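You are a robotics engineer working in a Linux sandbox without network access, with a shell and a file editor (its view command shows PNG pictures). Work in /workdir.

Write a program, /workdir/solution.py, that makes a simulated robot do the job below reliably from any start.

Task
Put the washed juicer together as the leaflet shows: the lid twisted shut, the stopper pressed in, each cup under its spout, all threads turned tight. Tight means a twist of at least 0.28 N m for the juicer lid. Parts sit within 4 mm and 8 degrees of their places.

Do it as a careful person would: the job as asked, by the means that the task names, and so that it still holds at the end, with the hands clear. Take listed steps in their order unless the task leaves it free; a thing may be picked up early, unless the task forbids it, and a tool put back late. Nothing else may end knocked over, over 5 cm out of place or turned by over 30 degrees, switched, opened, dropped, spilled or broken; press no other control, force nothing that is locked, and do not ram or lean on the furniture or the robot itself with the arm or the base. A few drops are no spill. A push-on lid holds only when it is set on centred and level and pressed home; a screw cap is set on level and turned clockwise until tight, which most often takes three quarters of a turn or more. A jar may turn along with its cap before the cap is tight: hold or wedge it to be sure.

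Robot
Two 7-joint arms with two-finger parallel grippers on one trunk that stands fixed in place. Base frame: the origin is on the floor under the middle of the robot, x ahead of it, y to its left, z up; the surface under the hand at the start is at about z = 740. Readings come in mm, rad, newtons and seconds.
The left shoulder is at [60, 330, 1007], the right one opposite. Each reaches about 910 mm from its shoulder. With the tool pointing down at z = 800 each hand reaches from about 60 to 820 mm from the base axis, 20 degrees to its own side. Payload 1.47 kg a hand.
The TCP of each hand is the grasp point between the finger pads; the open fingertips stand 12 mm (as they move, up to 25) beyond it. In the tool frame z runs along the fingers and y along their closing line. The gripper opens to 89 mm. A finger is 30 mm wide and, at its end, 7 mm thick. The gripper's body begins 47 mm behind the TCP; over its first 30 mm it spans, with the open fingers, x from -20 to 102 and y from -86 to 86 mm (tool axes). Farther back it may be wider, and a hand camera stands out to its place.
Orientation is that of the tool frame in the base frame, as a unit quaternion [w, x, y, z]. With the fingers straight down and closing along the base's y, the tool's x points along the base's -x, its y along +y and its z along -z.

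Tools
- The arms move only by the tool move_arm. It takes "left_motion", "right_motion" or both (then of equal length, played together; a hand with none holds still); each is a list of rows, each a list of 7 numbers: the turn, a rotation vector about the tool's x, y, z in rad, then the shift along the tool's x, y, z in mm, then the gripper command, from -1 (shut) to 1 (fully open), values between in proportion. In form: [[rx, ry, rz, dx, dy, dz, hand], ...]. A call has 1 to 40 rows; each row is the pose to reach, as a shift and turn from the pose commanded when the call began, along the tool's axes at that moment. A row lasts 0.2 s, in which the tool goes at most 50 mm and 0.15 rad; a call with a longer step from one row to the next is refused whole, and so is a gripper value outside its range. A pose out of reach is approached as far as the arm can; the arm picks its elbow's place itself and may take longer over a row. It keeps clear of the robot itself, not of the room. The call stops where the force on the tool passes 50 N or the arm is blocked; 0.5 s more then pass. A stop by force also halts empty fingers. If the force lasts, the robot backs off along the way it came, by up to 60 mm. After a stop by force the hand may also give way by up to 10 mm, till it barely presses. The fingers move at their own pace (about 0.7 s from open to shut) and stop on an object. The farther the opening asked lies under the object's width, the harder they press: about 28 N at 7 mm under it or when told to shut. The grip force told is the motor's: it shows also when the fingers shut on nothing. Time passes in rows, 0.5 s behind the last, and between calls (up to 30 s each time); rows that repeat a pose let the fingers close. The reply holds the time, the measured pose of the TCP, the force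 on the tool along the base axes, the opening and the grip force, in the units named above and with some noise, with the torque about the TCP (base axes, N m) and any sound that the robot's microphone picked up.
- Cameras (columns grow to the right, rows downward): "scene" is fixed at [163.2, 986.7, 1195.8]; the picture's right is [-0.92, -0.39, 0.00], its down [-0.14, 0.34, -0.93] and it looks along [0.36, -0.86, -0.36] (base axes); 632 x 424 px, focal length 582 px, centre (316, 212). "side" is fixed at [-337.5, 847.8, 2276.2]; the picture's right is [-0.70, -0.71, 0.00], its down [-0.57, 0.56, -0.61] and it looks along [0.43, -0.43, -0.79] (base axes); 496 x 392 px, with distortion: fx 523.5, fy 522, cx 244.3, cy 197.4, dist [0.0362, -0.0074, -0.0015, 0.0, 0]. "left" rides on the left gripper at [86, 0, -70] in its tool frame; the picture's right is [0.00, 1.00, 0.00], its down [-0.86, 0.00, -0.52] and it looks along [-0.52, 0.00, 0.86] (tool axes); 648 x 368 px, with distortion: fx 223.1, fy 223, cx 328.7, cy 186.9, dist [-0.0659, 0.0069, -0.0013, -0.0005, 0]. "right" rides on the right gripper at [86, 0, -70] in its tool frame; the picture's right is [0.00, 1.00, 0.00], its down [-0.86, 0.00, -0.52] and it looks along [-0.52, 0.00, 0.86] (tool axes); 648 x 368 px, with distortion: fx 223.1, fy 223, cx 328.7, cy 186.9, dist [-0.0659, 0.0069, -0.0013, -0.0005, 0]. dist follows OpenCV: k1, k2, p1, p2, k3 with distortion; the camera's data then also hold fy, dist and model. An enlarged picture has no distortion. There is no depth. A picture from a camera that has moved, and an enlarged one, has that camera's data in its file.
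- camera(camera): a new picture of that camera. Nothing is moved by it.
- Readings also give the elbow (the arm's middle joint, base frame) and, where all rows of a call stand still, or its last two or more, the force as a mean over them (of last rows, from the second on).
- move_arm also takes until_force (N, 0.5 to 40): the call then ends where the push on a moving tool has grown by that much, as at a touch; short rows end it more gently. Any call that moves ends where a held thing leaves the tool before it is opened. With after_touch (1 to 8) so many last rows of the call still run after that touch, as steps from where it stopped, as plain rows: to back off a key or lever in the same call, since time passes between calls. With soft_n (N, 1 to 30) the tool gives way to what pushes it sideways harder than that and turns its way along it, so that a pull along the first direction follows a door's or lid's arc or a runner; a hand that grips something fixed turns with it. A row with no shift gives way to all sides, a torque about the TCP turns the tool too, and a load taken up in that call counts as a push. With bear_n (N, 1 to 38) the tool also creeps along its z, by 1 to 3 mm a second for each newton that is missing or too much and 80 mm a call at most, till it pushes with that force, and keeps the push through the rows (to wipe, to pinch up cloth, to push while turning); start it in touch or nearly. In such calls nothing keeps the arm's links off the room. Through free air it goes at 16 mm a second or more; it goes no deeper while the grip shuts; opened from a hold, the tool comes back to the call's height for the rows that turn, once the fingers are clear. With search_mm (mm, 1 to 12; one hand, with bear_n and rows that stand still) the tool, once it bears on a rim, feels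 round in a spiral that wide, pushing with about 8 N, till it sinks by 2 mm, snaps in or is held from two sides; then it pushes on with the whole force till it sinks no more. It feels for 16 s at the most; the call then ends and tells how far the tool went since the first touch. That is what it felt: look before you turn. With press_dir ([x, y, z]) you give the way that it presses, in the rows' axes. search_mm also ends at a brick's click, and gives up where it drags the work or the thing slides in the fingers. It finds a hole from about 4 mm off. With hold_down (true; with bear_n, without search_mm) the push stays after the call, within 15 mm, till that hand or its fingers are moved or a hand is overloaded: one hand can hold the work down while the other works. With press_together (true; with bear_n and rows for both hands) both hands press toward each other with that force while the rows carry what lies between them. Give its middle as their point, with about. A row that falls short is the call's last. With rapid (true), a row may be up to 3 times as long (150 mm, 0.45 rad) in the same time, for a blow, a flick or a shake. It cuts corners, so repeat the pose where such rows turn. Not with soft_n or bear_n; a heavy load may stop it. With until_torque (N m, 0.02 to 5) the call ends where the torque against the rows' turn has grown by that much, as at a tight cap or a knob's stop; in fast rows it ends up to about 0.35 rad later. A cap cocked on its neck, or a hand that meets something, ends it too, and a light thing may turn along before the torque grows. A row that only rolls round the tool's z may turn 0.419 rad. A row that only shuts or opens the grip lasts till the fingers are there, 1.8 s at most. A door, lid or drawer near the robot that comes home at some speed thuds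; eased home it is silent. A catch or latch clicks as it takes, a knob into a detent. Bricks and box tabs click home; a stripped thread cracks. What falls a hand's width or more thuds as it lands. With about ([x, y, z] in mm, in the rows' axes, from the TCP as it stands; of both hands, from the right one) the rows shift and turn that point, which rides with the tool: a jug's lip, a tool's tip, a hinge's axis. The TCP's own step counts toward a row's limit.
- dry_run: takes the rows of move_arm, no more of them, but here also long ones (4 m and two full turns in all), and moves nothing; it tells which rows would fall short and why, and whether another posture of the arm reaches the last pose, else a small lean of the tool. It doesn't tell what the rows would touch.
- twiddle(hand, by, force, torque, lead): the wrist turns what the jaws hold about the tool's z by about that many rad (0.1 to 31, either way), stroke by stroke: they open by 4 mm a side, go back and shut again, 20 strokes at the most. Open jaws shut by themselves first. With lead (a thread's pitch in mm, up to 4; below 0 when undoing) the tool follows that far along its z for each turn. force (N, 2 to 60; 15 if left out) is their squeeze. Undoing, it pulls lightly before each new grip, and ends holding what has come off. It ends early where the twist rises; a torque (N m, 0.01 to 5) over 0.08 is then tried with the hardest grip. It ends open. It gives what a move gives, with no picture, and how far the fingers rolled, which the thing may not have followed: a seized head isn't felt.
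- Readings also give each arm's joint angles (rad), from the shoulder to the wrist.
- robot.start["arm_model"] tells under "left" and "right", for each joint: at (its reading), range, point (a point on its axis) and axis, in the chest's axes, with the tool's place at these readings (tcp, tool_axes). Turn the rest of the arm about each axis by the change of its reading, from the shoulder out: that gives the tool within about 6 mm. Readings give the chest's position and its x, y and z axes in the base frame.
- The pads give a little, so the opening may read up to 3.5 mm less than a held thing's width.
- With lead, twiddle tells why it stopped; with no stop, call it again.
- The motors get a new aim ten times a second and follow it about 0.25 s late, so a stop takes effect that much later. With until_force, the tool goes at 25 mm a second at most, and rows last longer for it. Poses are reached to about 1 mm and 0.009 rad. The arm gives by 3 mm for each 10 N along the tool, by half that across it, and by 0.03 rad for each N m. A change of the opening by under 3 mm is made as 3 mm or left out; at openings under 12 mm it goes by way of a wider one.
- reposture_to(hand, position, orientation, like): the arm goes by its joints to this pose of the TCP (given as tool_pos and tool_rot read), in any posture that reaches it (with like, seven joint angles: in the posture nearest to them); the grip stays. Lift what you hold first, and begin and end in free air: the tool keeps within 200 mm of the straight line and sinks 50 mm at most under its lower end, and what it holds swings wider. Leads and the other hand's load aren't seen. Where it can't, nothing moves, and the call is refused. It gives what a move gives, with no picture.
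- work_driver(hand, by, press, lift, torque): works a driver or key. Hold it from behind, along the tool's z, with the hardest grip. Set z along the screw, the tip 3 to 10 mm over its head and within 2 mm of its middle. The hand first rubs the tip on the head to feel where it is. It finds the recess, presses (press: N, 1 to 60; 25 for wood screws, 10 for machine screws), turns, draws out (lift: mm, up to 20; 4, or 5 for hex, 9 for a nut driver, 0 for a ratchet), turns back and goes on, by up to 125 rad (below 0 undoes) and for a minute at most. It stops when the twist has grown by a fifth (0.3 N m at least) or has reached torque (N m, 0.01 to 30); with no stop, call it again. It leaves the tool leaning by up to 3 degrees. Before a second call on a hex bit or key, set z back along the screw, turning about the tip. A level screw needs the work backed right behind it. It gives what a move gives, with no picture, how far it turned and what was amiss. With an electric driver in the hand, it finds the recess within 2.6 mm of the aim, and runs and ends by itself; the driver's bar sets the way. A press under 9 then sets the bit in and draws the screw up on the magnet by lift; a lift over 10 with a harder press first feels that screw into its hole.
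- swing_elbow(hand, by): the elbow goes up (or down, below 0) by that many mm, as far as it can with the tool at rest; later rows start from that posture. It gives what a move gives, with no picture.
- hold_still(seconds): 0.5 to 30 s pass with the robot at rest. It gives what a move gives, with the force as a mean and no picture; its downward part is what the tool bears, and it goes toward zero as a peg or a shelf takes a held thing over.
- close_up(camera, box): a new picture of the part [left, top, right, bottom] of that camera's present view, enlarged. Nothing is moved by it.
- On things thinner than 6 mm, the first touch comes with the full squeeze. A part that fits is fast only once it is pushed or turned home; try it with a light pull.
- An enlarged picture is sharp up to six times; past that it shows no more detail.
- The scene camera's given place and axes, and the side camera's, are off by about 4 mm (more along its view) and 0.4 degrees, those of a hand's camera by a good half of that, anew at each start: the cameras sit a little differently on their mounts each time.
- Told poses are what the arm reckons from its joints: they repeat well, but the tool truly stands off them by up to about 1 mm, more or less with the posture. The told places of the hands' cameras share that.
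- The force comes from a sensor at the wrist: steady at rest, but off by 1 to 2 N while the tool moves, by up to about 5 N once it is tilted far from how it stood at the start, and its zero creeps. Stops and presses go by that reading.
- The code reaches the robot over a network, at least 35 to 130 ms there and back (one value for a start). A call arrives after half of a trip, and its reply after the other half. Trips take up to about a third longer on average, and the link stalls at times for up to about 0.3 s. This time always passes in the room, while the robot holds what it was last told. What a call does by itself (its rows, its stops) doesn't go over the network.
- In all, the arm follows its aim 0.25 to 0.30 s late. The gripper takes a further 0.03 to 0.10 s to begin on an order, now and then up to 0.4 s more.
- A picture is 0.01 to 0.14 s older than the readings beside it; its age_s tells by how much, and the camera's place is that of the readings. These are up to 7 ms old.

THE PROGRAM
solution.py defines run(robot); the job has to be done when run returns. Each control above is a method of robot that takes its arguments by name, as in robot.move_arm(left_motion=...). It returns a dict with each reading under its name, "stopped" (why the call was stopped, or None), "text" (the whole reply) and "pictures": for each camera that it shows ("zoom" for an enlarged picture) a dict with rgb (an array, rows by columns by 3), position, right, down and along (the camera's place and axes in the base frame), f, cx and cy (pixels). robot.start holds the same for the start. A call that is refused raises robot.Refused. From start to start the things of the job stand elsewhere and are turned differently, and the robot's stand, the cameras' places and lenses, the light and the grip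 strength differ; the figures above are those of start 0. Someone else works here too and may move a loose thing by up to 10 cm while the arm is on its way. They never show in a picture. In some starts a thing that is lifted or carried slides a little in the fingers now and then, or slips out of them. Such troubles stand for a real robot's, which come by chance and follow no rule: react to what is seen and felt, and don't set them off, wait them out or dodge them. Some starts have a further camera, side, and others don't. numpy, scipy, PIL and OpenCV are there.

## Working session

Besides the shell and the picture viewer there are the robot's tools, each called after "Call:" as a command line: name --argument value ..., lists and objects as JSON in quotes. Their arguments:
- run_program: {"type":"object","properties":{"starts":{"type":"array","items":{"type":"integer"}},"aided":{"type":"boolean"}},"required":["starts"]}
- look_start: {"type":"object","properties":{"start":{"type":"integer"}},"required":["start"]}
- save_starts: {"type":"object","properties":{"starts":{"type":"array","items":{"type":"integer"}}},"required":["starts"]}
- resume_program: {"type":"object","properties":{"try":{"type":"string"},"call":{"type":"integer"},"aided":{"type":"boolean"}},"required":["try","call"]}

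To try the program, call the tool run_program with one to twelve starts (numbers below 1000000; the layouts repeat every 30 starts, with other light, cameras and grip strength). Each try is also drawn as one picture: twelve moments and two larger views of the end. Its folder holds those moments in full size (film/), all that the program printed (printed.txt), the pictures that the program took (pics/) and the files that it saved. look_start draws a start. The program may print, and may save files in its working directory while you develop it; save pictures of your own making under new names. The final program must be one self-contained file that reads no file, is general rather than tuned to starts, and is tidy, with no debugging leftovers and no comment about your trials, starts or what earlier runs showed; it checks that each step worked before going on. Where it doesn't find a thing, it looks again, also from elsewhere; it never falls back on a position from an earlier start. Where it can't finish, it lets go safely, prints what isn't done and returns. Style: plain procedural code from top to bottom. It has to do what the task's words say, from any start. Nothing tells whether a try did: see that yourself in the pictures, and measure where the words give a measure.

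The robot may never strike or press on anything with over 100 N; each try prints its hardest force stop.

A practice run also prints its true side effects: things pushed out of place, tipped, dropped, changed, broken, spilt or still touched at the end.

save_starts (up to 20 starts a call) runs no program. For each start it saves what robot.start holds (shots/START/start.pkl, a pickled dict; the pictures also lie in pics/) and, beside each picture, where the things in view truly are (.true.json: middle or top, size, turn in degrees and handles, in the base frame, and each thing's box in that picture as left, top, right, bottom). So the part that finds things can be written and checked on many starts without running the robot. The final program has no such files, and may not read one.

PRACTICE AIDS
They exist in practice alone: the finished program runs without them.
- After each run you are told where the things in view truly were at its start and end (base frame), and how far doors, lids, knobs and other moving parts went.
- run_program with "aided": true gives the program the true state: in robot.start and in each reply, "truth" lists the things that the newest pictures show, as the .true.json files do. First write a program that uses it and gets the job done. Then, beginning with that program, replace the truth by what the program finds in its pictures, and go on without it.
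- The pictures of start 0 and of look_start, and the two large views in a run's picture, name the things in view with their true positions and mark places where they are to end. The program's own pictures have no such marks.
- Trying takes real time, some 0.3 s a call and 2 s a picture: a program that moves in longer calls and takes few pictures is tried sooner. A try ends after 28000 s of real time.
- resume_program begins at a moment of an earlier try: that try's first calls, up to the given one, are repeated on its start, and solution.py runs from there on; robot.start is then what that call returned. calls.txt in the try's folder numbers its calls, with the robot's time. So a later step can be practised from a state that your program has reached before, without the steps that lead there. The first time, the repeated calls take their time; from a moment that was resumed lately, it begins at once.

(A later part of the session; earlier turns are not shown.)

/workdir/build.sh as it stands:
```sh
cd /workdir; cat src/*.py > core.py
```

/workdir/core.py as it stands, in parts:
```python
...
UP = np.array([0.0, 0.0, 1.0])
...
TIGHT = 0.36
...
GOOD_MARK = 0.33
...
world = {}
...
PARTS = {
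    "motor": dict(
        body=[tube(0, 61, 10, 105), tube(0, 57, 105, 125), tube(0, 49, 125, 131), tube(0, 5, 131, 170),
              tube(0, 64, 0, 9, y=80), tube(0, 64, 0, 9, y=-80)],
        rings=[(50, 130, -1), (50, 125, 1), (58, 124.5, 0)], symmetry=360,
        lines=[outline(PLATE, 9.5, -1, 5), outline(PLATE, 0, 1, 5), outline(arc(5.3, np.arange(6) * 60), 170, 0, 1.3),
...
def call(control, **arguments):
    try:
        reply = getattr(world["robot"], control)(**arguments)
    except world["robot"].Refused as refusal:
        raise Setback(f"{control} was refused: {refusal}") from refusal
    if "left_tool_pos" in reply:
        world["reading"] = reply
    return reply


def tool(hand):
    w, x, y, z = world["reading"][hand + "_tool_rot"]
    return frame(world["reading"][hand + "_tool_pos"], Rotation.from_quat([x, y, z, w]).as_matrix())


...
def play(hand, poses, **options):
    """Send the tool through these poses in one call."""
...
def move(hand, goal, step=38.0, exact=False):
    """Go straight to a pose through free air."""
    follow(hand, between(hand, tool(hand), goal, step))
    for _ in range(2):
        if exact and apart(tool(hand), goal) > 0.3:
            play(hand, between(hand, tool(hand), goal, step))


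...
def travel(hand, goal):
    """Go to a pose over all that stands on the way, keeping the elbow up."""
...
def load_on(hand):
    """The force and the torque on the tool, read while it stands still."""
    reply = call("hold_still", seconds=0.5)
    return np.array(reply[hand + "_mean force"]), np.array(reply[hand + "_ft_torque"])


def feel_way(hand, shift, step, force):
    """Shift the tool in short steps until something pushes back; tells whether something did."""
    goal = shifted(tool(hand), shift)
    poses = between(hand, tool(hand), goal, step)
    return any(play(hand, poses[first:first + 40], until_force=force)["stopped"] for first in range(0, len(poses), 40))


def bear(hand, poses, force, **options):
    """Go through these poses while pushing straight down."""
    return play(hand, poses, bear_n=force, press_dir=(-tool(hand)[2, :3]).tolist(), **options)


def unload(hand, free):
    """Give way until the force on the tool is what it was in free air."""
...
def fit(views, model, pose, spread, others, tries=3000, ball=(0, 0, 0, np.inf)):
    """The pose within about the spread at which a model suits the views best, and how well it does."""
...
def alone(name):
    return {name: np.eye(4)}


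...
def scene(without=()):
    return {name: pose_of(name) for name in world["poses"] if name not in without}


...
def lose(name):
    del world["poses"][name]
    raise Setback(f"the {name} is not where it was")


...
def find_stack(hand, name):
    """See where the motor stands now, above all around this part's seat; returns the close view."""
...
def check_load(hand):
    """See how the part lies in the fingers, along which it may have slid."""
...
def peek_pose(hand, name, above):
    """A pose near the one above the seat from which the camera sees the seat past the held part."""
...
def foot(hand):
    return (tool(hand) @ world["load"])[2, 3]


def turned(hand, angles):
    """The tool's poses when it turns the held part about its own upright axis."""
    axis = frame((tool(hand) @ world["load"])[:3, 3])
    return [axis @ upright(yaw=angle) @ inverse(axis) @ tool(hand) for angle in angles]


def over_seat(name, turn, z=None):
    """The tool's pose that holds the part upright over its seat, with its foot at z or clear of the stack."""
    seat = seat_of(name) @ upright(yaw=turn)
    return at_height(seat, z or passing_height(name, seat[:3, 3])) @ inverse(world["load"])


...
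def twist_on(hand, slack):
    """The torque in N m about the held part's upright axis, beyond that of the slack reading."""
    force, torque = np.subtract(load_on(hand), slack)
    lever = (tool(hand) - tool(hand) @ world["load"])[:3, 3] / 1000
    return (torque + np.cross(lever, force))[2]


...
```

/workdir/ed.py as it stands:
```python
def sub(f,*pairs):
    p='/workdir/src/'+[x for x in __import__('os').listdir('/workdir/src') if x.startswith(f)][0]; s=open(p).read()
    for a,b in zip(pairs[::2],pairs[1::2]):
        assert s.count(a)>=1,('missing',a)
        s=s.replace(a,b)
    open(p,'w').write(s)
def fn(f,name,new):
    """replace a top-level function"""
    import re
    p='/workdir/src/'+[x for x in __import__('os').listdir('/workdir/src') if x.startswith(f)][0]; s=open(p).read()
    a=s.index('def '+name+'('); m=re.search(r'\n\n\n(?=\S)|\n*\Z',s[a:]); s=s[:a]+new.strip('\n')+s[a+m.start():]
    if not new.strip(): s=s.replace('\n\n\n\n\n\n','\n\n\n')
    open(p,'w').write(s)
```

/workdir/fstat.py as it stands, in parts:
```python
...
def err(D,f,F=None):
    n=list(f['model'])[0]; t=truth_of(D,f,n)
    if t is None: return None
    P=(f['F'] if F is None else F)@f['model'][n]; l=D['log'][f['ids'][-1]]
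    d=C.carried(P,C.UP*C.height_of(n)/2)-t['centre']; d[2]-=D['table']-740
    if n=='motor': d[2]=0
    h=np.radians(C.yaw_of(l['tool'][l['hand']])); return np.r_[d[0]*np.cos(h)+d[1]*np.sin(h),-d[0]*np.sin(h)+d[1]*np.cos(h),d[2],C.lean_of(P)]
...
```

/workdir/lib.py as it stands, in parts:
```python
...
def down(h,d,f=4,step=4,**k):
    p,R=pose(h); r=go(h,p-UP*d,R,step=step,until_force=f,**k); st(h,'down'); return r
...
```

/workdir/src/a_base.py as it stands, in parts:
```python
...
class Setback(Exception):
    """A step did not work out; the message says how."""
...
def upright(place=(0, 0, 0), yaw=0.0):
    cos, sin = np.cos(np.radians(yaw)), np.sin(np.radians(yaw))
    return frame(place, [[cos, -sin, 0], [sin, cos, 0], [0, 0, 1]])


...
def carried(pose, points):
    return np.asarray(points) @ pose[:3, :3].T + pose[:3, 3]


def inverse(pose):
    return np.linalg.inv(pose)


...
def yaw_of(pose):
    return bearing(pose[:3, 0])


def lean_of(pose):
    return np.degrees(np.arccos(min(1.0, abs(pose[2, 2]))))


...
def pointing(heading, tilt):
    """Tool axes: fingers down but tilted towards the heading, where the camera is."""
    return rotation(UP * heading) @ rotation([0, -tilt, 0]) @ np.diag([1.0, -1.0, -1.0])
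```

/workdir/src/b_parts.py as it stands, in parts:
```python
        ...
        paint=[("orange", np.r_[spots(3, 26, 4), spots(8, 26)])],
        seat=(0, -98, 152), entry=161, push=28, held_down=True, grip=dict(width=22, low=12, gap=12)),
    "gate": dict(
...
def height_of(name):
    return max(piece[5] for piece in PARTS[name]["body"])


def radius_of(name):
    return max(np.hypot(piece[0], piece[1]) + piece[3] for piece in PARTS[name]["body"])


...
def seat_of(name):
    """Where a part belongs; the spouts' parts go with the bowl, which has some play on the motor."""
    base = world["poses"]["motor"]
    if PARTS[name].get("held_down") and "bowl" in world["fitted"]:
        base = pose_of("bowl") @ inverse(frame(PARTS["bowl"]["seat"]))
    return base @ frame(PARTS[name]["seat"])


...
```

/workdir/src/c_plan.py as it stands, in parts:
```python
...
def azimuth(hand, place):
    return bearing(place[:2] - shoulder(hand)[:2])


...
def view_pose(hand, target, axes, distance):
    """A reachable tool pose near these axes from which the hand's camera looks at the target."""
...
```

```bash
cd /workdir; cat src/f_find.py src/g_job.py
```

```text
# ---------------------------------------------------------------- finding things

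def around(model, pose, margin):
    """Points that enclose a model with a margin."""
    hull = np.vstack([carried(pose @ place, hull_of(name)) for name, place in model.items()])
    return np.vstack([hull + shift for shift in (*np.eye(3) * margin, *np.eye(3) * -margin)])


def survey(aside):
    """Pictures of the whole worktop, two from each hand."""
    views = []
    for hand in HANDS:
        y = SIDE[hand] * (270 + aside)
        for x in (350, 510):
            travel(hand, frame((x, y, 1130), pointing(0, 30)))
            views.append(look(hand, [(*corner, world["table"] + 20) for corner in oblong(190, 340, x + 80, y)]))
        world["worktop"].setdefault(hand, worktop_colour(views[-2:]))
        rest(hand)
    return views


def girth(name):
    return max(outer for x, y, _, outer, *_ in PARTS[name]["body"] if abs(x) + abs(y) == 0)


def find_missing(needed):
    """Look all over the worktop for the things whose place is not known; the needed ones have to be found."""
    for aside in (0, -90, 60):
        missing = [name for name in PARTS if name not in world["poses"]]
        if not missing:
            return
        views = survey(aside)
        found = [(mark, name, pose) for name in missing for pose, mark in hunt(views, name)]
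        for mark, name, pose in sorted(found, key=lambda each: -each[0]):
            taken = any(np.linalg.norm((pose - place)[:2, 3]) < 0.75 * (girth(name) + girth(other))
                        for other, place in scene().items())
            if mark > GOOD_MARK + 0.05 and name not in world["poses"] and not taken:
                world["poses"][name] = at_height(pose, world["table"] + (0 if name == "motor" else TRAY_FLOOR))
    for name in needed:
        if name not in world["poses"]:
            raise Setback(f"the {name} was not found")


def lose(name):
    del world["poses"][name]
    raise Setback(f"the {name} is not where it was")


def calibrate(hand):
    """Work out how the camera sits on the hand, and the worktop's height, from views all round the motor."""
    views, model = [], alone("motor")
    target = world["poses"]["motor"][:3, 3] + UP * 110
    for turn, tilt, distance in ((-75, 10, 200), (-35, 30, 260), (0, 5, 190), (35, 30, 260), (75, 10, 200)):
        travel(hand, view_pose(hand, target, pointing(azimuth(hand, target) + turn, tilt), distance))
        views.append(look(hand, around(model, world["poses"]["motor"], 8)))
    rest(hand)
    others = scene(without=model)
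    pose, mark = fit_standing(views[2:3], "motor", world["poses"]["motor"], 5)
    shown = [features(view, model, pose, others)[0] for view in views]
    change, mount = refine(views, shown, pose, (3, 3, 4, 0, 0, 2), np.zeros(6), (6, 5, 4, 3, 2, 1.2, 0.8, 0.8),
                           (3, 3, 4, 0.4, 0.4, 0.4))
    pose = nudged(pose, change)
    marks = [likeness(dict(view, camera=nudged(view["camera"], mount)), edges, [], pose[None], 0.8)[0][0]
             for view, edges in zip(views, shown)]
    if min(mark, *marks) < GOOD_MARK:
        lose("motor")
    world["mount"][hand] = nudged(world["mount"][hand], mount)
    world["heights"][hand] = pose[2, 3]
    world["table"] = np.mean([TABLE, *world["heights"].values()])
    world["poses"]["motor"] = pose
    for name, place in world["poses"].items():
        world["poses"][name] = at_height(place, world["table"] + (0 if name == "motor" else TRAY_FLOOR))


def sight(hand, name):
    """Look at a loose part from above, and at its neighbours, to see that they still stand where they did."""
    pose = world["poses"][name]
    target = carried(pose, UP * height_of(name) * 0.8)
    travel(hand, view_pose(hand, target, pointing(azimuth(hand, target), 30), 150 + radius_of(name)))
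    view = look(hand, around(alone(name), pose, 22))
    world["poses"][name], mark = fit_standing([view], name, pose, 7)
    if mark < GOOD_MARK:
        lose(name)
    return view


def seat_ball(name):
    """The part of the stack that a part goes into: a ball in the motor's frame."""
    x, y, _ = PARTS[name]["seat"]
    return x, y, PARTS[name]["entry"] - 12, girth(name) + 38


def in_hand(hand):
    """The part that a hand holds, as a model in the base frame."""
    name = world["holding"][hand]
    return {name: tool(hand) @ world["load"]} if name else {}


def find_stack(hand, name):
    """See where the motor stands now, above all around this part's seat; returns the close view."""
    model, others = stack(), {**scene(without=stack()), **in_hand(hand)}
    for reach, tries, wanted in ((3, 1000, FAIR_MARK + 0.04), (45, 30000, GOOD_MARK)):
        view = look(hand, around(model, world["poses"]["motor"], 20 + 2 * reach))
        pose, mark = fit([view], model, world["poses"]["motor"], (reach, reach, 0, 0, 0, 0.5 + reach / 6), others, tries)
        if mark > wanted:
            break
    else:
        raise Setback("the juicer was not recognised")
    world["poses"]["motor"] = pose
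    x, y, z, radius = seat_ball(name)
    seat = pose @ frame((x, y, z))
    view = look(hand, np.vstack([around(alone(name), seat_of(name), 12), carried(seat, spots(radius - 15, 0))]))
    model = {each: frame((-x, -y, -z)) @ place for each, place in model.items()}
    seat, mark = fit([view], model, seat, (1, 1, 0, 0, 0, 0.3), others, 500, (0, 0, 0, radius))
    if mark > GOOD_MARK:
        world["poses"]["motor"] = seat @ frame((-x, -y, -z))
    return view


def check_load(hand):
    """See how the part lies in the fingers, along which it may have slid."""
    name = world["holding"][hand]
    model, others = {name: world["load"]}, scene(without=[name])
    slides = np.arange(0, min(grip_depth(name), 35), 4.0)
    starts = [tool(hand) @ frame(slide_way(hand) * slide) for slide in slides]
    view = look(hand, np.vstack([around(model, starts[0], 10), around(model, starts[-1], 5)]))
    turn = 0.3 if PARTS[name]["grip"]["width"] > 6 else 1.5
    found = []
    for slide, start in zip(slides, starts):
        spread = (1.5 + slide * lean_of(start) / 120, 0.7, 1.7 if slide else 0.7, turn, 1.5, turn)
        pose, mark = fit([view], model, start, spread, others, 1500)
        found.append((mark - 0.05 * (slide > 0), pose))
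    mark, pose = max(found, key=lambda each: each[0])
    if mark < FAIR_MARK:
        raise Setback("it was not recognised in the fingers")
    world["load"] = inverse(tool(hand)) @ pose @ world["load"]


def peek_pose(hand, name, above):
    """A pose near the one above the seat from which the camera sees the seat past the held part."""
    things, ball, points = columns(without=[name]), seat_ball(name), hand_points(hand)
    options = []
    for away, angle, rise in itertools.product(np.array((0.6, 1.2, 1.9)) * girth(name) + 12, range(0, 360, 45), (10, 40)):
        pose = shifted(above, (*arc(away, angle)[0], rise))
        if strain(hand, pose) < np.inf and room(carried(pose, points), things * (1, 1, 0, 1, 1)) > 12:
            view = dict(camera=pose @ world["mount"][hand], focal=225, centre=np.array([300, 180]),
                        image=np.empty((360, 600, 0)), grippers=[(pose, opening(hand))])
            edges, _ = features(view, stack(), world["poses"]["motor"], {name: pose @ world["load"]}, ball)
            options.append((np.log(len(edges) + 1) - (away + rise) / 500 - strain(hand, pose) / 20, pose))
    return max(options, key=lambda option: option[0], default=(0, above))[1]


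# ---------------------------------------------------------------- the job

def way_out(name, pose, grasp):
    """The shift that takes the open fingers clear of a part that they stand around."""
    if "funnel" in PARTS[name]["grip"]:
        return (pose @ grasp)[:3, 2] * -34
    low = carried(pose @ grasp, gripper_points(opening=PARTS[name]["grip"]["width"]))[:, 2].min()
    return UP * (pose[2, 3] + height_of(name) + 14 - low)


def take(name):
    """Pick a loose part up; returns the plan of the grip."""
    plan = plan_grip(name)
    if plan is None:
        raise Setback("there is no room to grip it")
    hand = plan["hand"]
    rest(OTHER[hand])
    first = sight(hand, name)
    plan = plan_grip(name, [hand]) or plan
    grasp, width = plan["grasp"], plan["width"]
    set_grip(hand, width + PARTS[name]["grip"]["gap"])
    pose = world["poses"][name]
    travel(hand, shifted(pose @ grasp, way_out(name, pose, grasp)))
    second = look(hand, around(alone(name), pose, 12))
    spread = (2, 2, 1.0, 0, 0, 2 * ("symmetry" in PARTS[name]))
    pose, mark = fit([first, second], alone(name), pose, spread, scene(without=[name]), 1000)
    if mark < GOOD_MARK - 0.05:
        lose(name)
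    world["poses"][name] = pose
    out = way_out(name, pose, grasp)
    move(hand, shifted(pose @ grasp, out), exact=True)
    if feel_way(hand, -out, 4, 6):
        move(hand, shifted(pose @ grasp, out))
        raise Setback("the fingers met something on their way down")
    held = set_grip(hand, max(0, width - 8))
    if not max(width - 7, 1.5) < held < width + 4.5:
        let_go(hand, name, out)
        raise Setback("the fingers did not close on it")
    world["holding"][hand], world["load"] = name, inverse(tool(hand)) @ pose
    move(hand, shifted(tool(hand), UP * (passing_height(name, pose[:3, 3]) - pose[2, 3])), step=20)
    return plan


def let_go(hand, name, out):
    world["holding"][hand] = None
    set_grip(hand, opening(hand) + PARTS[name]["grip"]["gap"] - 2)
    feel_way(hand, out, 5, 10)


def hold_bowl(name, working):
    """Press the bowl down with the free hand's fingertips, across from the spout that this part goes into."""
    hand, point = OTHER[working], rim_point(name)
    away = unit(point - seat_of(name)[:3, 3] * (1, 1, 0) - UP * point[2])
    points, options = gripper_points(0), []
    for heading, tilt in itertools.product(range(-90, 91, 10), range(0, 46, 5)):
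        axes = pointing(heading, tilt)
        pose = frame(point - axes @ (-15 * min(1, tilt / 5), 0, fingertip(0)), axes)
        intrusion = max(0, ((point - carried(pose, points)) @ away).max() - 50)
        options.append((strain(hand, pose) + tilt / 15 + intrusion / 8, pose))
    pose = min(options, key=lambda option: option[0])[1]
    set_grip(hand, 0)
    travel(hand, shifted(pose, UP * 30))
    move(hand, shifted(pose, UP * 7), exact=True)
    world["pressing"][hand] = point
    touched = feel_way(hand, UP * -12, 1, 3)
    if not touched or abs(tool(hand)[2, 3] - pose[2, 3]) > 4:
        raise Setback("the free hand did not find the bowl's rim")
    bear(hand, [tool(hand)] * 5, 16, hold_down=True)


def release_bowl():
    """Lift the hand that holds the bowl down, if one does; its aim lies well below where it stands."""
    for hand in list(world["pressing"]):
        del world["pressing"][hand]
        play(hand, [shifted(tool(hand), UP * rise) for rise in (20, 40, 60)])
        rest(hand)


def foot(hand):
    return (tool(hand) @ world["load"])[2, 3]


def turned(hand, angles):
    """The tool's poses when it turns the held part about its own upright axis."""
    axis = frame((tool(hand) @ world["load"])[:3, 3])
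    return [axis @ upright(yaw=angle) @ inverse(axis) @ tool(hand) for angle in angles]


def over_seat(name, turn, z=None):
    """The tool's pose that holds the part upright over its seat, with its foot at z or clear of the stack."""
    seat = seat_of(name) @ upright(yaw=turn)
    return at_height(seat, z or passing_height(name, seat[:3, 3])) @ inverse(world["load"])


def insert(hand, name, turn):
    """Set the held part on its seat, by sight and then by feel; tells whether it went all the way down."""
    part = PARTS[name]
    travel(hand, peek_pose(hand, name, over_seat(name, turn)))
    check_load(hand)
    find_stack(hand, name)
    travel(hand, over_seat(name, turn))
    entry, home = world["table"] + part["entry"], seat_of(name)[2, 3] + part.get("thread", 0)
    if foot(hand) > entry + 20 and feel_way(hand, UP * (entry + 12 - foot(hand)), 5, 6):
        return False
    check_load(hand)
    move(hand, over_seat(name, turn, entry + 5), step=5, exact=True)
    free = load_on(hand)[0]
    feel_way(hand, UP * (home - 5 - foot(hand)), 1.5, 3)
    heard = ""
    if foot(hand) > home + 2.5 and part["push"] > 3:
        heard = bear(hand, [tool(hand)] * 2, part["push"], search_mm=4)["text"]
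    for sweep in (1, -1, -1) if "twist" in part else ():
        if foot(hand) > home + 2.5:
            bear(hand, turned(hand, np.linspace(0, sweep * part["twist"], 22)), 4, until_torque=0.1)
    if part["push"] > 10 and "snap" not in heard:
        bear(hand, [tool(hand)] * 8, part["push"])
    unload(hand, free)
    return foot(hand) < home + 3


def twist_on(hand, slack):
    """The torque in N m about the held part's upright axis, beyond that of the slack reading."""
    force, torque = np.subtract(load_on(hand), slack)
    lever = (tool(hand) - tool(hand) @ world["load"])[:3, 3] / 1000
    return (torque + np.cross(lever, force))[2]


def reachable_turn(hand, angles):
    return list(itertools.takewhile(lambda pose: strain(hand, pose) < 12, turned(hand, angles)))


def stroke(hand, sense, free):
    """The poses of the next stroke that turns the held part; takes a new grip first if the wrist is at its end."""
    angles = sense * np.arange(1, 41) * 1.3
    if len(reachable_turn(hand, angles)) < 15:
        name, width = world["holding"][hand], opening(hand)
        world["holding"][hand] = None
        set_grip(hand, width + 12)
        follow(hand, reachable_turn(hand, -sense * np.arange(1, 17) * 7.5))
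        set_grip(hand, width - 8)
        world["holding"][hand] = name
        unload(hand, free)
    return reachable_turn(hand, angles) or [tool(hand)]


def tighten(hand, slack):
    """Turn on in small steps from where the thread has begun to bind; tells whether the twist got tight."""
    for _ in range(16):
        twist = twist_on(hand, slack)
        if twist >= TIGHT:
            return True
        play(hand, turned(hand, [-np.clip(2.0 * (TIGHT - twist), 0.25, 0.7)]))
    return False


def screw_down(hand, name):
    """Turn the lid clockwise until it is tight, and tell whether that worked; if not, undo it again."""
    slack, total = load_on(hand), 0.0
    for _ in range(14):
        poses, before = stroke(hand, -1, slack[0]), yaw_of(tool(hand))
        tight = bear(hand, poses, PARTS[name]["push"], until_torque=0.15)["stopped"] and tighten(hand, slack)
        total += wrap(before - yaw_of(tool(hand)))
        unload(hand, slack[0])
        if tight and foot(hand) < seat_of(name)[2, 3] + 2.5:
            return True
        if tight:
            break
    for _ in range(int(min(total, 200) / 40) + 1):
        follow(hand, stroke(hand, 1, slack[0]))
        unload(hand, slack[0])
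    return False


def check_seat(hand, name, turn):
    """Look whether a part sits on its seat, from several sides if need be; if it does not, it counts as loose again."""
    spread = (1.2, 1.2, 3, 1.5, 1.5, 2 * ("symmetry" in PARTS[name]))
    middle, seen = UP * height_of(name) / 2, None
    for aside, tilt in ((0, 5), (-50, 20), (50, 20)):
        world["poses"][name] = seat = seat_of(name) @ upright(yaw=turn)
        target = carried(seat, UP * height_of(name) * 0.9)
        travel(hand, view_pose(hand, target, pointing(azimuth(hand, target) + aside, tilt), 130 + radius_of(name)))
        view = find_stack(hand, name)
        seat = seat_of(name) @ upright(yaw=turn)
        pose, mark = fit([view], alone(name), seat, spread, scene(without=[name]))
        if mark < GOOD_MARK:
            continue
        seen = pose
        if np.linalg.norm(carried(pose, middle) - carried(seat, middle)) < 3.5 and lean_of(pose) < 5:
            settled = upright((*carried(pose, middle)[:2], seat[2, 3]), yaw_of(pose))
            world["fitted"][name] = inverse(world["poses"]["motor"]) @ settled
            return
    if seen is None:
        lose(name)
    world["poses"][name] = seen
    raise Setback("it does not sit right")


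def fit_part(name):
    plan = take(name)
    hand = plan["hand"]
    if PARTS[name].get("held_down"):
        outward = unit((seat_of(name) - pose_of("bowl"))[:3, 3] * (1, 1, 0))
        travel(hand, shifted(over_seat(name, plan["turn"]), outward * 50 + UP * 15))
        hold_bowl(name, hand)
    for _ in range(3):
        if insert(hand, name, plan["turn"]) and ("thread" not in PARTS[name] or screw_down(hand, name)):
            break
        move(hand, shifted(tool(hand), UP * (passing_height(name, seat_of(name)[:3, 3]) - foot(hand))), step=5)
    else:
        raise Setback("it would not go in")
    pose = tool(hand) @ world["load"]
    world["poses"][name] = pose
    let_go(hand, name, way_out(name, pose, inverse(world["load"])))
    release_bowl()
    check_seat(hand, name, yaw_of(pose) - yaw_of(seat_of(name)))


def put_back(hand):
    """Set the part that is still in the fingers down where it was taken from."""
    name = world["holding"][hand]
    pose = world["poses"][name]
    travel(hand, at_height(pose, passing_height(name, pose[:3, 3])) @ inverse(world["load"]))
    feel_way(hand, UP * (pose[2, 3] - 8 - foot(hand)), 2, 3)
    world["poses"][name] = pose = tool(hand) @ world["load"]
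    let_go(hand, name, way_out(name, pose, inverse(world["load"])))


def clear_hands():
    """Bring both hands back to rest, empty and open."""
    for hand in HANDS:
        if world["holding"][hand]:
            put_back(hand)
    release_bowl()
    for hand in HANDS:
        rest(hand)
        set_grip(hand, FULL_OPENING)


def do_part(name):
    """Fit one part, starting afresh after each setback; tells whether it is done."""
    for attempt in range(6):
        try:
            if attempt:
                clear_hands()
            find_missing(["motor", name])
            for hand in HANDS:
                if hand not in world["heights"]:
                    calibrate(hand)
            fit_part(name)
            return True
        except Setback as setback:
            print(f"{name}: {setback}")
    return False


def run(robot):
    world.clear()
    world.update(robot=robot, reading=robot.start, lens=robot.start["pictures"], table=TABLE, heights={}, worktop={},
                 mount=dict.fromkeys(HANDS, frame(CAMERA_PLACE, CAMERA_AXES)), poses={}, fitted={}, load=None, pressing={},
                 asked=dict.fromkeys(HANDS, FULL_OPENING), holding=dict.fromkeys(HANDS))
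    for hand in HANDS:
        rest(hand)
    for name in ORDER:
        if not do_part(name):
            break
    clear_hands()
    missing = [name for name in ORDER if name not in world["fitted"]]
    print("Not done: " + ", ".join(missing) if missing else "The juicer is put together.")
```

```bash
cd /workdir; cat dev.py ed.py ev.sh pt.sh stub.py; ls runs | tail -30; cat show.py
```

```text
"""Development hooks: log views, fits and touches against the truth."""
import pickle, numpy as np, time, os, sys, traceback
np.set_printoptions(precision=1,suppress=True,linewidth=200)
import truthlib
from scipy.spatial.transform import Rotation as Rot
def six(T): return np.r_[T[:3,3],Rot.from_matrix(T[:3,:3]).as_rotvec(degrees=True)]
def hook(C):
    W=C.world; S=dict(log=[],n=0,truth={},out=open('dev.txt','w'),fits=[],snap={},seen={},inhand={},elbow=dict(left=(0,0),right=(0,0)),tilt={})
    def say(*a): print(f"[{S['n']}]",*a,file=S['out'],flush=True)
    S['say']=say
    def caller(d=2): return sys._getframe(d).f_code.co_name
    def chain(): 
        f=sys._getframe(2); o=[]
        while f and len(o)<3:
            if f.f_code.co_name not in('play','call','<genexpr>','wrapped','fit','look','<lambda>'): o.append(f.f_code.co_name)
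            f=f.f_back
        return '<'.join(o)
    call0=C.call
    def call(control,**k):
        r=call0(control,**k); S['n']+=1
        if 'truth' in r:
            new=truthlib.poses(r['truth']); cur=S.get('cur')
            for h in C.HANDS:
                n=W['holding'][h]
                if not n: S['inhand'].pop(h,None); continue
                S['taken']=True
                for t in r['truth']:
                    if truthlib.NAMES.get(t['name'])==n:
                        now=np.r_[C.carried(C.inverse(C.tool(h)),np.array(t['centre'])),t['tilt']]; was=S['inhand'].setdefault(h,now)
                        if np.linalg.norm((now-was)[:3])>3: say('SLID',n,'tool frame',now-was,'base',C.tool(h)[:3,:3]@(now-was)[:3],'z',t['centre'][2],chain()); S['inhand'][h]=now
            for t in r['truth']:
                n=truthlib.NAMES.get(t['name'])
                if n and n in S['truth'] and not(n==cur and S.get('taken')):
                    d=(new[n]-S['truth'][n])[:3,3]
                    if np.linalg.norm(d)>4: say('MOVED',n,d,'to',new[n][:3,3],'tilt',t['tilt'],'last seen at call',S['seen'].get(n),'during',cur,chain())
                if n: S['seen'][n]=S['n']
                if n and t['tilt']>12 and S['tilt'].get(n)!=t['tilt']: S['tilt'][n]=t['tilt']; say('TILTED',t)
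            S['truth'].update(new); S['raw']=r['truth']
        if control=='close_up': S['pic']=r['pictures']['zoom']
        if control=='move_arm':
            h='left' if 'left_motion' in k else 'right'
            txt=[l for l in r['text'].split('\n') if any(w in l for w in('stopped','heard','reach','went','sank','left the','leant','felt','slid','drag','short','block'))]
            if len(k)>1 or txt:
                n=W['holding'][h]; ft=(C.tool(h)@W['load'])[2,3] if n else C.tool(h)[2,3]
                say(chain(),h,{a:b for a,b in k.items() if 'motion' not in a and a!='press_dir'},'foot' if n else 'tcp','%.1f'%ft,'F',np.array(r[h+'_force']),'Tz %.2f'%r[h+'_ft_torque'][2],'op %.1f'%r[h+'_opening'],' / '.join(t.replace('the force on the tool changed by as much as was asked','touch').replace("; the commanded pose now lies on the row's line, as far along as the hand has come",'')[:260] for t in txt))
        if control=='hold_still':
            for h in C.HANDS:
                if W['holding'][h]: say(chain(),h,'foot %.1f'%(C.tool(h)@W['load'])[2,3],'F',np.array(r[h+'_mean force']),'Tz %.2f'%r[h+'_ft_torque'][2])
        for h in C.HANDS:
            if h+'_elbow' in r: S['elbow'][h]=max(S['elbow'][h],(r[h+'_elbow'][1]*C.SIDE[h] if S['n']>4 else 0,S['n']))
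        return r
    C.call=call
    look0=C.look
    def look(hand,pts):
        v=look0(hand,pts); p=S['pic']; v['id']=len(S['log'])
        S['log'].append(dict(tag=caller(),dist=C.carried(C.inverse(v['camera']),pts)[:,2].mean(),n=S['n'],hand=hand,pic={k:p[k] for k in('rgb','position','right','down','along','f','cx','cy')},tool={h:C.tool(h) for h in C.HANDS},opening={h:C.opening(h) for h in C.HANDS},mount=W['mount'][hand],truth=dict(S['truth']),raw=S.get('raw'),holding=dict(W['holding'])))
        return v
    C.look=look
    fit0=C.fit
    def fit(views,model,pose,spread,others,*a):
        F,m=fit0(views,model,pose,spread,others,*a); who=caller()
        if who=='fit_standing': who=caller(3)
        if who!='hunt':
            n=list(model)[0]; T=S['log'][views[-1]['id']]['truth'].get(n); P=F@model[n]; mid=C.carried(P,C.UP*C.height_of(n)/2)
            e='' if T is None else 'err %s yaw %.1f lean %.1f'%(np.r_[mid[:2],P[2,3]]-T[:3,3],C.wrap(C.yaw_of(P)-C.yaw_of(T)),C.lean_of(P))
            say(f'#{len(S["fits"])}',who,n,'mark %.2f'%m,'chg',six(C.inverse(pose)@F),e)
            S['fits'].append(dict(who=who,ids=[v['id'] for v in views],model=dict(model),pose=pose,spread=spread,others=dict(others),a=a,F=F,mark=m))
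        return F,m
    C.fit=fit
    fp=C.fit_part
    def fit_part(name):
        say('=====',name,'t=%.0f'%W['reading']['time']); S['cur']=name; S['taken']=False
        S['snap'][S['n']]={k:(dict(v) if isinstance(v,dict) else v) for k,v in W.items() if k not in('robot','reading')}
        try: return fp(name)
        except C.Setback as e: say('SETBACK',name,e); raise
    C.fit_part=fit_part
    pg=C.plan_grip
    def plan_grip(*a,**k):
        p=pg(*a,**k)
        if p: G=W['poses'][a[0]]@p['grasp']; say('plan',p['hand'],'heading %.0f tilt %.0f turn %.0f cost %.1f'%(C.yaw_of(G),C.lean_of(G),p['turn'],p['cost']))
        return p
    C.plan_grip=plan_grip
    def save():
        pickle.dump(dict(log=S['log'],fits=S['fits'],snap=S['snap'],worktop=W['worktop'],table=W['table']),open('log.pkl','wb'))
    return S,save
def run(C,robot):
    S,save=hook(C)
    try: C.run(robot)
    except Exception: traceback.print_exc(file=sys.stdout)
    finally: S['say']('end',list(C.world['fitted']),'table',C.world['table'],'elbow',S['elbow']); save()
def sub(f,*pairs):
    p='/workdir/src/'+[x for x in __import__('os').listdir('/workdir/src') if x.startswith(f)][0]; s=open(p).read()
    for a,b in zip(pairs[::2],pairs[1::2]):
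        assert s.count(a)>=1,('missing',a)
        s=s.replace(a,b)
    open(p,'w').write(s)
def fn(f,name,new):
    """replace a top-level function"""
    import re
    p='/workdir/src/'+[x for x in __import__('os').listdir('/workdir/src') if x.startswith(f)][0]; s=open(p).read()
    a=s.index('def '+name+'('); m=re.search(r'\n\n\n(?=\S)|\n*\Z',s[a:]); s=s[:a]+new.strip('\n')+s[a+m.start():]
    if not new.strip(): s=s.replace('\n\n\n\n\n\n','\n\n\n')
    open(p,'w').write(s)
for d in /workdir/runs/$1_start*; do echo "== $(basename $d)"; grep -h "SLID\|MOVED\|TILTED\|SETBACK\|left the\|leant\|blocked\|out of reach\|thud\|crack\|^\[[0-9]*\] end" $d/dev.txt | sed -e "s/\['black cup.*\] table/table/" -e 's/; the commanded pose.*//' | cut -c1-${2:-220}; done
# usage: pt.sh run part [maxlines]
awk -v p="===== $2" 'index($0,p){on=1;print;next} /=====/{on=0} on' /workdir/runs/$1/dev.txt | grep -v "load_on<unload\|let_go\|feel_way<take\|MOVED\| sight " | sed -e 's/; the commanded pose now.*//' -e 's/<fit_part//' -e 's/ hand)//' -e "s/'//g" -e 's/  */ /g' -e 's/the [a-z]* tool went since the first touch/went/' | awk '/check_load/{c++; if(c%2==0) next} {print}' | cut -c1-170 | head -${3:-40}
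import sys; sys.path.insert(0,'/workdir')
import core, dev
def run(robot): dev.run(core, robot)
012_start0
013_start18
013_start28
013_start8
013_start9
014_start22
014_start27
014_start28
014_start8
015_start0
015_start9
016_start0
016_start22
016_start8
016_start9
017_start0
017_start28
017_start8
017_start9
018_start28
019_start1
019_start2
019_start28
019_start3
019_start4
019_start5
019_start6
019_start7
019_start8
019_start9
from vt import *
import sys
ims=[]
for a in sys.argv[1:]:
    if 'start' in a: D=runlog(a); continue
    if a[0]=='v': ims.append(overlay(lview(D,int(a[1:])),C.alone('seal'),np.eye(4),txt=a)); continue
    f=D['fits'][int(a)]; v=lview(D,f['ids'][-1])
    e,p=C.features(v,f['model'],f['F'],f['others'],*f['a'][1:2]); s,c=C.likeness(v,e,p,f['F'][None],.8)
    ims.append(overlay(v,f['model'],f['F'],f['others'],txt=f"#{a} {f['who']} m{f['mark']:.2f} s{s[0]:.2f} c{c[0]:.2f} n{len(e)}"))
tools.grid(ims,3 if len(ims)>4 else 2,'m.png')
```

View /workdir/start0/pics/000_scene.png

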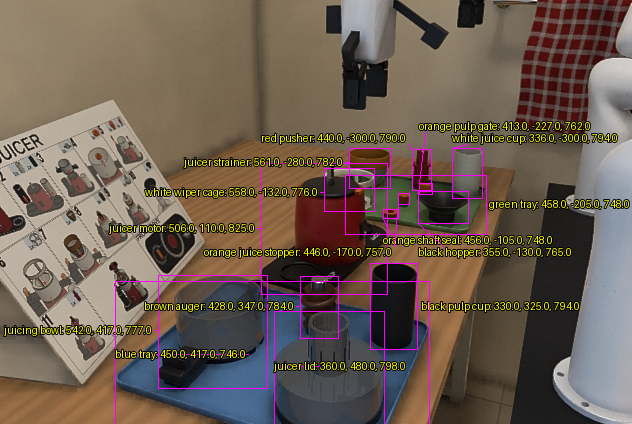

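```bash
cd /workdir; for d in runs/019_start*; do awk '/=====/{p=$3" "$4} /heard/{match($0,/heard[^\/]*/); print p, substr($0,RSTART,RLENGTH)}' $d/dev.txt; done | sed 's/t=[0-9]*//' | sort | uniq -c; sh pt.sh 019_start2 stopper 30; sh pt.sh 019_start2 seal 30; sh pt.sh 019_start2 lid 70
```

```text
      9 stopper  heard: snap
      1 stopper  heard: snap 
[221] ===== stopper t=310
[221] plan right heading 15 tilt 0 turn 15 cost 2.5
[225] plan right heading 15 tilt 0 turn 15 cost 2.5
[228] #50 take stopper mark 0.72 chg [ 0. 0.1 -0.1 0. 0. 0. ] err [ 0.1 0.3 -0.2] yaw 0.0 lean 0.0
[244] feel_way<hold_bowl left {until_force: 3} tcp 955.0 F [0.1 0.4 1. ] Tz 0.01 op 0.0 stopped in row 11 (left: touch
[245] bear<hold_bowl left {bear_n: 16, hold_down: True} tcp 955.0 F [-3.3 2.2 15.6] Tz -0.03 op 0.0 
[247] #51 check_load stopper mark 0.59 chg [ 0. -0.1 0. 0. 0. 0. ] err [-0.4 -0.7 0. ] yaw 0.4 lean 0.2
[248] #53 find_stack motor mark 0.53 chg [-0. -1. 0. 0. 0. -0.1] err [-0.3 -0.2 -0.1] yaw 0.2 lean 0.0
[249] #54 find_stack motor mark 0.52 chg [-0.7 -0.1 0. 0. 0. 0.1] err [-1.1 -0.4 -0.1] yaw 0.2 lean 0.0
[252] #55 check_load stopper mark 0.49 chg [ 0.2 -0.1 -0.1 0. 0.1 0. ] err [0.3 0.1 0.2] yaw -0.3 lean 0.7
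[254] load_on<insert right foot 905.8 F [-0. -0.2 0.1] Tz 0.00
[255] feel_way<insert right {until_force: 3} foot 893.1 F [0.5 0.8 0.4] Tz 0.00 op 21.6 stopped in row 11 (right: touch
[256] bear<insert right {bear_n: 28} foot 890.6 F [-7.2 -5.8 26.4] Tz -0.02 op 21.6 heard: snap
[274] #57 find_stack motor mark 0.51 chg [0.6 1. 0. 0. 0. 0. ] err [-0.6 0.6 -0.1] yaw 0.3 lean 0.0
[275] #58 find_stack motor mark 0.43 chg [ 0.2 0.3 0. 0. 0. -0. ] err [-0.3 1. -0.1] yaw 0.2 lean 0.0
[275] #59 check_seat stopper mark 0.72 chg [-0.7 -0.4 0.9 0.3 -0.2 -0. ] err [0.9 1. 0.9] yaw -1.5 lean 0.3
[172] ===== seal t=252
[172] plan right heading 0 tilt 0 turn 45 cost 0.5
[180] plan right heading 0 tilt 0 turn 45 cost 0.5
[183] #39 take seal mark 0.61 chg [-0. -0. -0.1 0. 0. 0. ] err [ 0.3 0.2 -0.2] yaw 0.0 lean 0.0
[193] #40 check_load seal mark 0.37 chg [-0.4 -0.3 -0.2 0. -0.3 0. ] err [ 0. -0.8 0.1] yaw -0.1 lean 0.7
[194] #42 find_stack motor mark 0.47 chg [1. 0.1 0. 0. 0. 0.4] err [-0.4 0.6 -0.1] yaw 0.3 lean 0.0
[195] #43 find_stack motor mark 0.58 chg [0. 0. 0. 0. 0. 0.] err [-0.4 0.6 -0.1] yaw 0.3 lean 0.0
[198] feel_way<insert right {until_force: 6} foot 921.6 F [ 0. -0.4 0.4] Tz 0.00 op 28.4 
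[199] #44 check_load seal mark 0.43 chg [-0.2 -0.2 0.1 0. -0. 0. ] err [-0.3 -0.1 0.6] yaw 0.3 lean 0.1
[203] load_on<insert right foot 914.5 F [-0.3 -0.2 0.4] Tz 0.00
[204] feel_way<insert right {until_force: 3} foot 876.5 F [0. 0. 1.] Tz 0.00 op 30.4 stopped in row 29 (right: touch
[205] bear<insert right {bear_n: 25} foot 875.7 F [-7. -7.8 26.1] Tz 0.04 op 30.4 
[220] #46 find_stack motor mark 0.46 chg [-0.5 0. 0. 0. 0. -0. ] err [-0.9 0.7 -0.1] yaw 0.3 lean 0.0
[221] #47 find_stack motor mark 0.35 chg [0.6 0.1 0. 0. 0. 0. ] err [-0.3 0.8 -0.1] yaw 0.3 lean 0.0
[221] #48 check_seat seal mark 0.64 chg [-0. -0.4 -0.8 -0. -0.1 -0. ] err [-0.1 0.5 -0.8] yaw 0.7 lean 0.1
[464] ===== lid t=641
[464] plan left heading 30 tilt 0 turn 300 cost 0.0
[469] plan left heading 30 tilt 0 turn 300 cost 0.0
[472] #106 take lid mark 0.53 chg [0.1 0.2 0.1 0. 0. 0. ] err [-0.7 -0.5 0.9] yaw 0.0 lean 0.0
[484] #107 check_load lid mark 0.50 chg [ 0.1 -0.4 -0. 0.1 1.4 -0. ] err [0.6 0.6 1.4] yaw -0.1 lean 1.5
[485] #109 find_stack motor mark 0.45 chg [ 1.5 -0. 0. 0. 0. 0. ] err [ 0.7 -0.3 -0.1] yaw -0.8 lean 0.0
[486] #110 find_stack motor mark 0.45 chg [-0.1 -0.2 0. 0. 0. -0.3] err [ 0.6 -0.5 -0.1] yaw -1.0 lean 0.0
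[488] feel_way<insert left {until_force: 6} foot 942.1 F [ 0. -0.1 -1.2] Tz 0.01 op 43.2 
[489] #111 check_load lid mark 0.59 chg [ 0.2 -0.1 -0.4 -0. -1.3 0. ] err [-0.2 -0.3 3.6] yaw 0.2 lean 1.6
[493] load_on<insert left foot 936.4 F [ 0.1 0.1 -1.2] Tz 0.01
[494] feel_way<insert left {until_force: 3} foot 927.4 F [-0.9 -0.4 0. ] Tz 0.01 op 43.2 stopped in row 9 (left: touch
[496] load_on<screw_down left foot 927.5 F [-0.8 -0.5 -0.3] Tz 0.01
[497] bear<screw_down left {bear_n: 5, until_torque: 0.15} foot 925.9 F [-3.7 0. 3.9] Tz 0.07 op 43.2 
[501] bear<screw_down left {bear_n: 5, until_torque: 0.15} foot 924.1 F [-3.6 0.1 3.4] Tz 0.06 op 43.2 
[507] bear<screw_down left {bear_n: 5, until_torque: 0.15} foot 923.5 F [-1.2 0.5 3.3] Tz 0.07 op 43.2 
[517] bear<screw_down left {bear_n: 5, until_torque: 0.15} foot 922.0 F [-0.2 0.2 0.5] Tz -0.03 op 43.6 stopped in row 23 (left: the torque grew by the amount asked; the 
[518] load_on<twist_on<tighten left foot 922.0 F [-0.1 0.2 0.2] Tz -0.04
[520] load_on<twist_on<tighten left foot 922.0 F [-0.3 0.3 0. ] Tz 0.09
[522] load_on<twist_on<tighten left foot 922.0 F [ 0.1 -0.2 -0.1] Tz 0.08
[524] load_on<twist_on<tighten left foot 922.0 F [-0.3 -1.4 -0.1] Tz 0.16
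[526] load_on<twist_on<tighten left foot 922.0 F [-0.3 -0.6 -0.1] Tz 0.18
[528] load_on<twist_on<tighten left foot 922.0 F [-0.1 -0.2 -0.1] Tz 0.18
[530] load_on<twist_on<tighten left foot 922.0 F [-0.1 -0. -0. ] Tz 0.19
[532] load_on<twist_on<tighten left foot 922.0 F [-0.1 0. -0.1] Tz 0.19
[534] load_on<twist_on<tighten left foot 922.0 F [-0.1 -0. -0.1] Tz 0.19
[536] load_on<twist_on<tighten left foot 922.0 F [-0.1 -0. -0.1] Tz 0.19
[538] load_on<twist_on<tighten left foot 922.0 F [-0.1 -0.2 -0.1] Tz 0.21
[540] load_on<twist_on<tighten left foot 922.0 F [-0.1 -0.1 -0.1] Tz 0.21
[542] load_on<twist_on<tighten left foot 921.9 F [-0.2 -0.1 -0.1] Tz 0.22
[544] load_on<twist_on<tighten left foot 921.9 F [-0.3 -0.2 -0.2] Tz 0.22
[546] load_on<twist_on<tighten left foot 921.9 F [-0.3 -0.2 -0.1] Tz 0.23
[548] load_on<twist_on<tighten left foot 921.9 F [-0.3 -0.1 -0.2] Tz 0.27
[551] bear<screw_down left {bear_n: 5, until_torque: 0.15} foot 921.7 F [-0.3 0.7 0.1] Tz -0.02 op 43.2 stopped in row 7 (left: the torque grew by the amount asked; the c
[552] load_on<twist_on<tighten left foot 921.7 F [-0.4 0.6 -0. ] Tz -0.06
[554] load_on<twist_on<tighten left foot 921.7 F [-0.5 0.1 -0.2] Tz 0.20
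[556] load_on<twist_on<tighten left foot 921.7 F [-0.4 0.1 -0.2] Tz 0.29
[558] load_on<twist_on<tighten left foot 921.7 F [-0.6 -0.1 -0.2] Tz 0.39
[564] #113 find_stack motor mark 0.36 chg [-0.7 1.1 0. 0. 0. 0. ] err [-0.2 0.6 -0.1] yaw -1.0 lean 0.0
[565] #114 find_stack motor mark 0.24 chg [-0.4 0.1 0. 0. 0. -0. ] err [-0.6 0.7 -0.1] yaw -1.0 lean 0.0
[565] #115 check_seat lid mark 0.58 chg [ 1. -0.4 1.2 -2.1 0.4 -0. ] err [ 0.8 -0.2 1.2] yaw 119.6 lean 2.1
```

```bash
cd /workdir; cat > e2.py <<'EOF'
from ed import *
sub('d', '''    if "left_tool_pos" in reply:
        world["reading"] = reply
''','''    if "left_tool_pos" in reply:
        world["reading"] = reply
        world["snapped"] |= "heard: snap" in reply["text"]
''')
fn('g','insert','''
def insert(hand, name, turn):
    """Set the held part on its seat, by sight and then by feel; tells whether it went all the way down."""
    part = PARTS[name]
    travel(hand, peek_pose(hand, name, over_seat(name, turn)))
    check_load(hand)
    find_stack(hand, name)
    travel(hand, over_seat(name, turn))
    entry, home = world["table"] + part["entry"], seat_of(name)[2, 3] + part.get("thread", 0)
    if foot(hand) > entry + 20 and feel_way(hand, UP * (entry + 12 - foot(hand)), 5, 6):
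        return False
    check_load(hand)
    move(hand, over_seat(name, turn, entry + 5), step=5, exact=True)
    free, world["snapped"] = load_on(hand)[0], False
    feel_way(hand, UP * (home - 5 - foot(hand)), 1.5, 3)
    if foot(hand) > home + 4.5 and part["push"] > 3:
        bear(hand, [tool(hand)] * 2, part["push"], search_mm=4)
    for sweep in (1, -1, -1) if "twist" in part else ():
        if foot(hand) > home + 2.5:
            bear(hand, turned(hand, np.linspace(0, sweep * part["twist"], 22)), 4, until_torque=0.1)
    if part["push"] > 10 and not world["snapped"]:
        bear(hand, [tool(hand)] * 8, part["push"])
    if part.get("snaps") and not world["snapped"] and foot(hand) < home + 4.5:
        bear(hand, [tool(hand)] * 8, part["push"] + 8)
    unload(hand, free)
    return foot(hand) < home + 4.5
''')
sub('b','push=28, held_down=True,','push=28, held_down=True, snaps=True,')
fn('g','tighten','''
def tighten(hand, slack):
    """Turn on in small steps from where the thread has begun to bind; tells whether the twist got tight."""
    for _ in range(20):
        twist = twist_on(hand, slack)
        if twist >= TIGHT:
            return True
        play(hand, turned(hand, [-np.clip(8.0 * (TIGHT - twist), 0.5, 1.0)]))
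    return False
''')
sub('g','until_torque=0.15)','until_torque=0.26)',
 'if tight and foot(hand) < seat_of(name)[2, 3] + 2.5:','if tight and (total > 110 or foot(hand) < seat_of(name)[2, 3] + 2.5):')
fn('g','check_seat','''
def check_seat(hand, name, turn):
    """Look at a part on its seat, from several sides if need be; returns its pose if seen, and whether it sits right."""
    spread = (1.2, 1.2, 3, 1.5, 1.5, 2 * ("symmetry" in PARTS[name]))
    middle, seen = UP * height_of(name) / 2, None
    for aside, tilt in ((0, 10), (-50, 20), (50, 20)):
        world["poses"][name] = seat = seat_of(name) @ upright(yaw=turn)
        target = carried(seat, UP * height_of(name) * 0.9)
        travel(hand, view_pose(hand, target, pointing(azimuth(hand, target) + aside, tilt), 130 + radius_of(name)))
        view = find_stack(hand, name)
        if view is None:
            continue
        seat = seat_of(name) @ upright(yaw=turn)
        pose, mark = fit([view], alone(name), seat, spread, scene(without=[name]))
        if mark < GOOD_MARK:
            continue
        seen = pose
        if np.linalg.norm(carried(pose, middle) - carried(seat, middle)) < 3.5 and lean_of(pose) < 5:
            return upright((*carried(pose, middle)[:2], seat[2, 3]), yaw_of(pose)), True
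    return seen, False
''')
sub('g','''    check_seat(hand, name, yaw_of(pose) - yaw_of(seat_of(name)))
''','''    turn = yaw_of(pose) - yaw_of(seat_of(name))
    pose, seated = check_seat(hand, name, turn)
    if not seated and ("thread" in PARTS[name] or world["snapped"]):
        pose, seated = seat_of(name) @ upright(yaw=turn), True
    if pose is None:
        lose(name)
    world["poses"][name] = pose
    if not seated:
        raise Setback("it does not sit right")
    world["fitted"][name] = inverse(world["poses"]["motor"]) @ pose
''',
'''    check_load(hand)
    find_stack(hand, name)
''','''    check_load(hand)
    if find_stack(hand, name) is None:
        raise Setback("the juicer was not recognised")
''',
'load=None, pressing={},','load=None, pressing={}, snapped=False,')
sub('f','''        raise Setback("the juicer was not recognised")
''','''        return None
''','returns the close view."""','returns the close view, if it is there."""',
'Look at a loose part from above, and at its neighbours, to see that they still stand where they did.','Look at a loose part from above, to see that it still stands where it did.')
EOF
python e2.py; sh build.sh; python -c "import core"
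```

```text
(no output)
```

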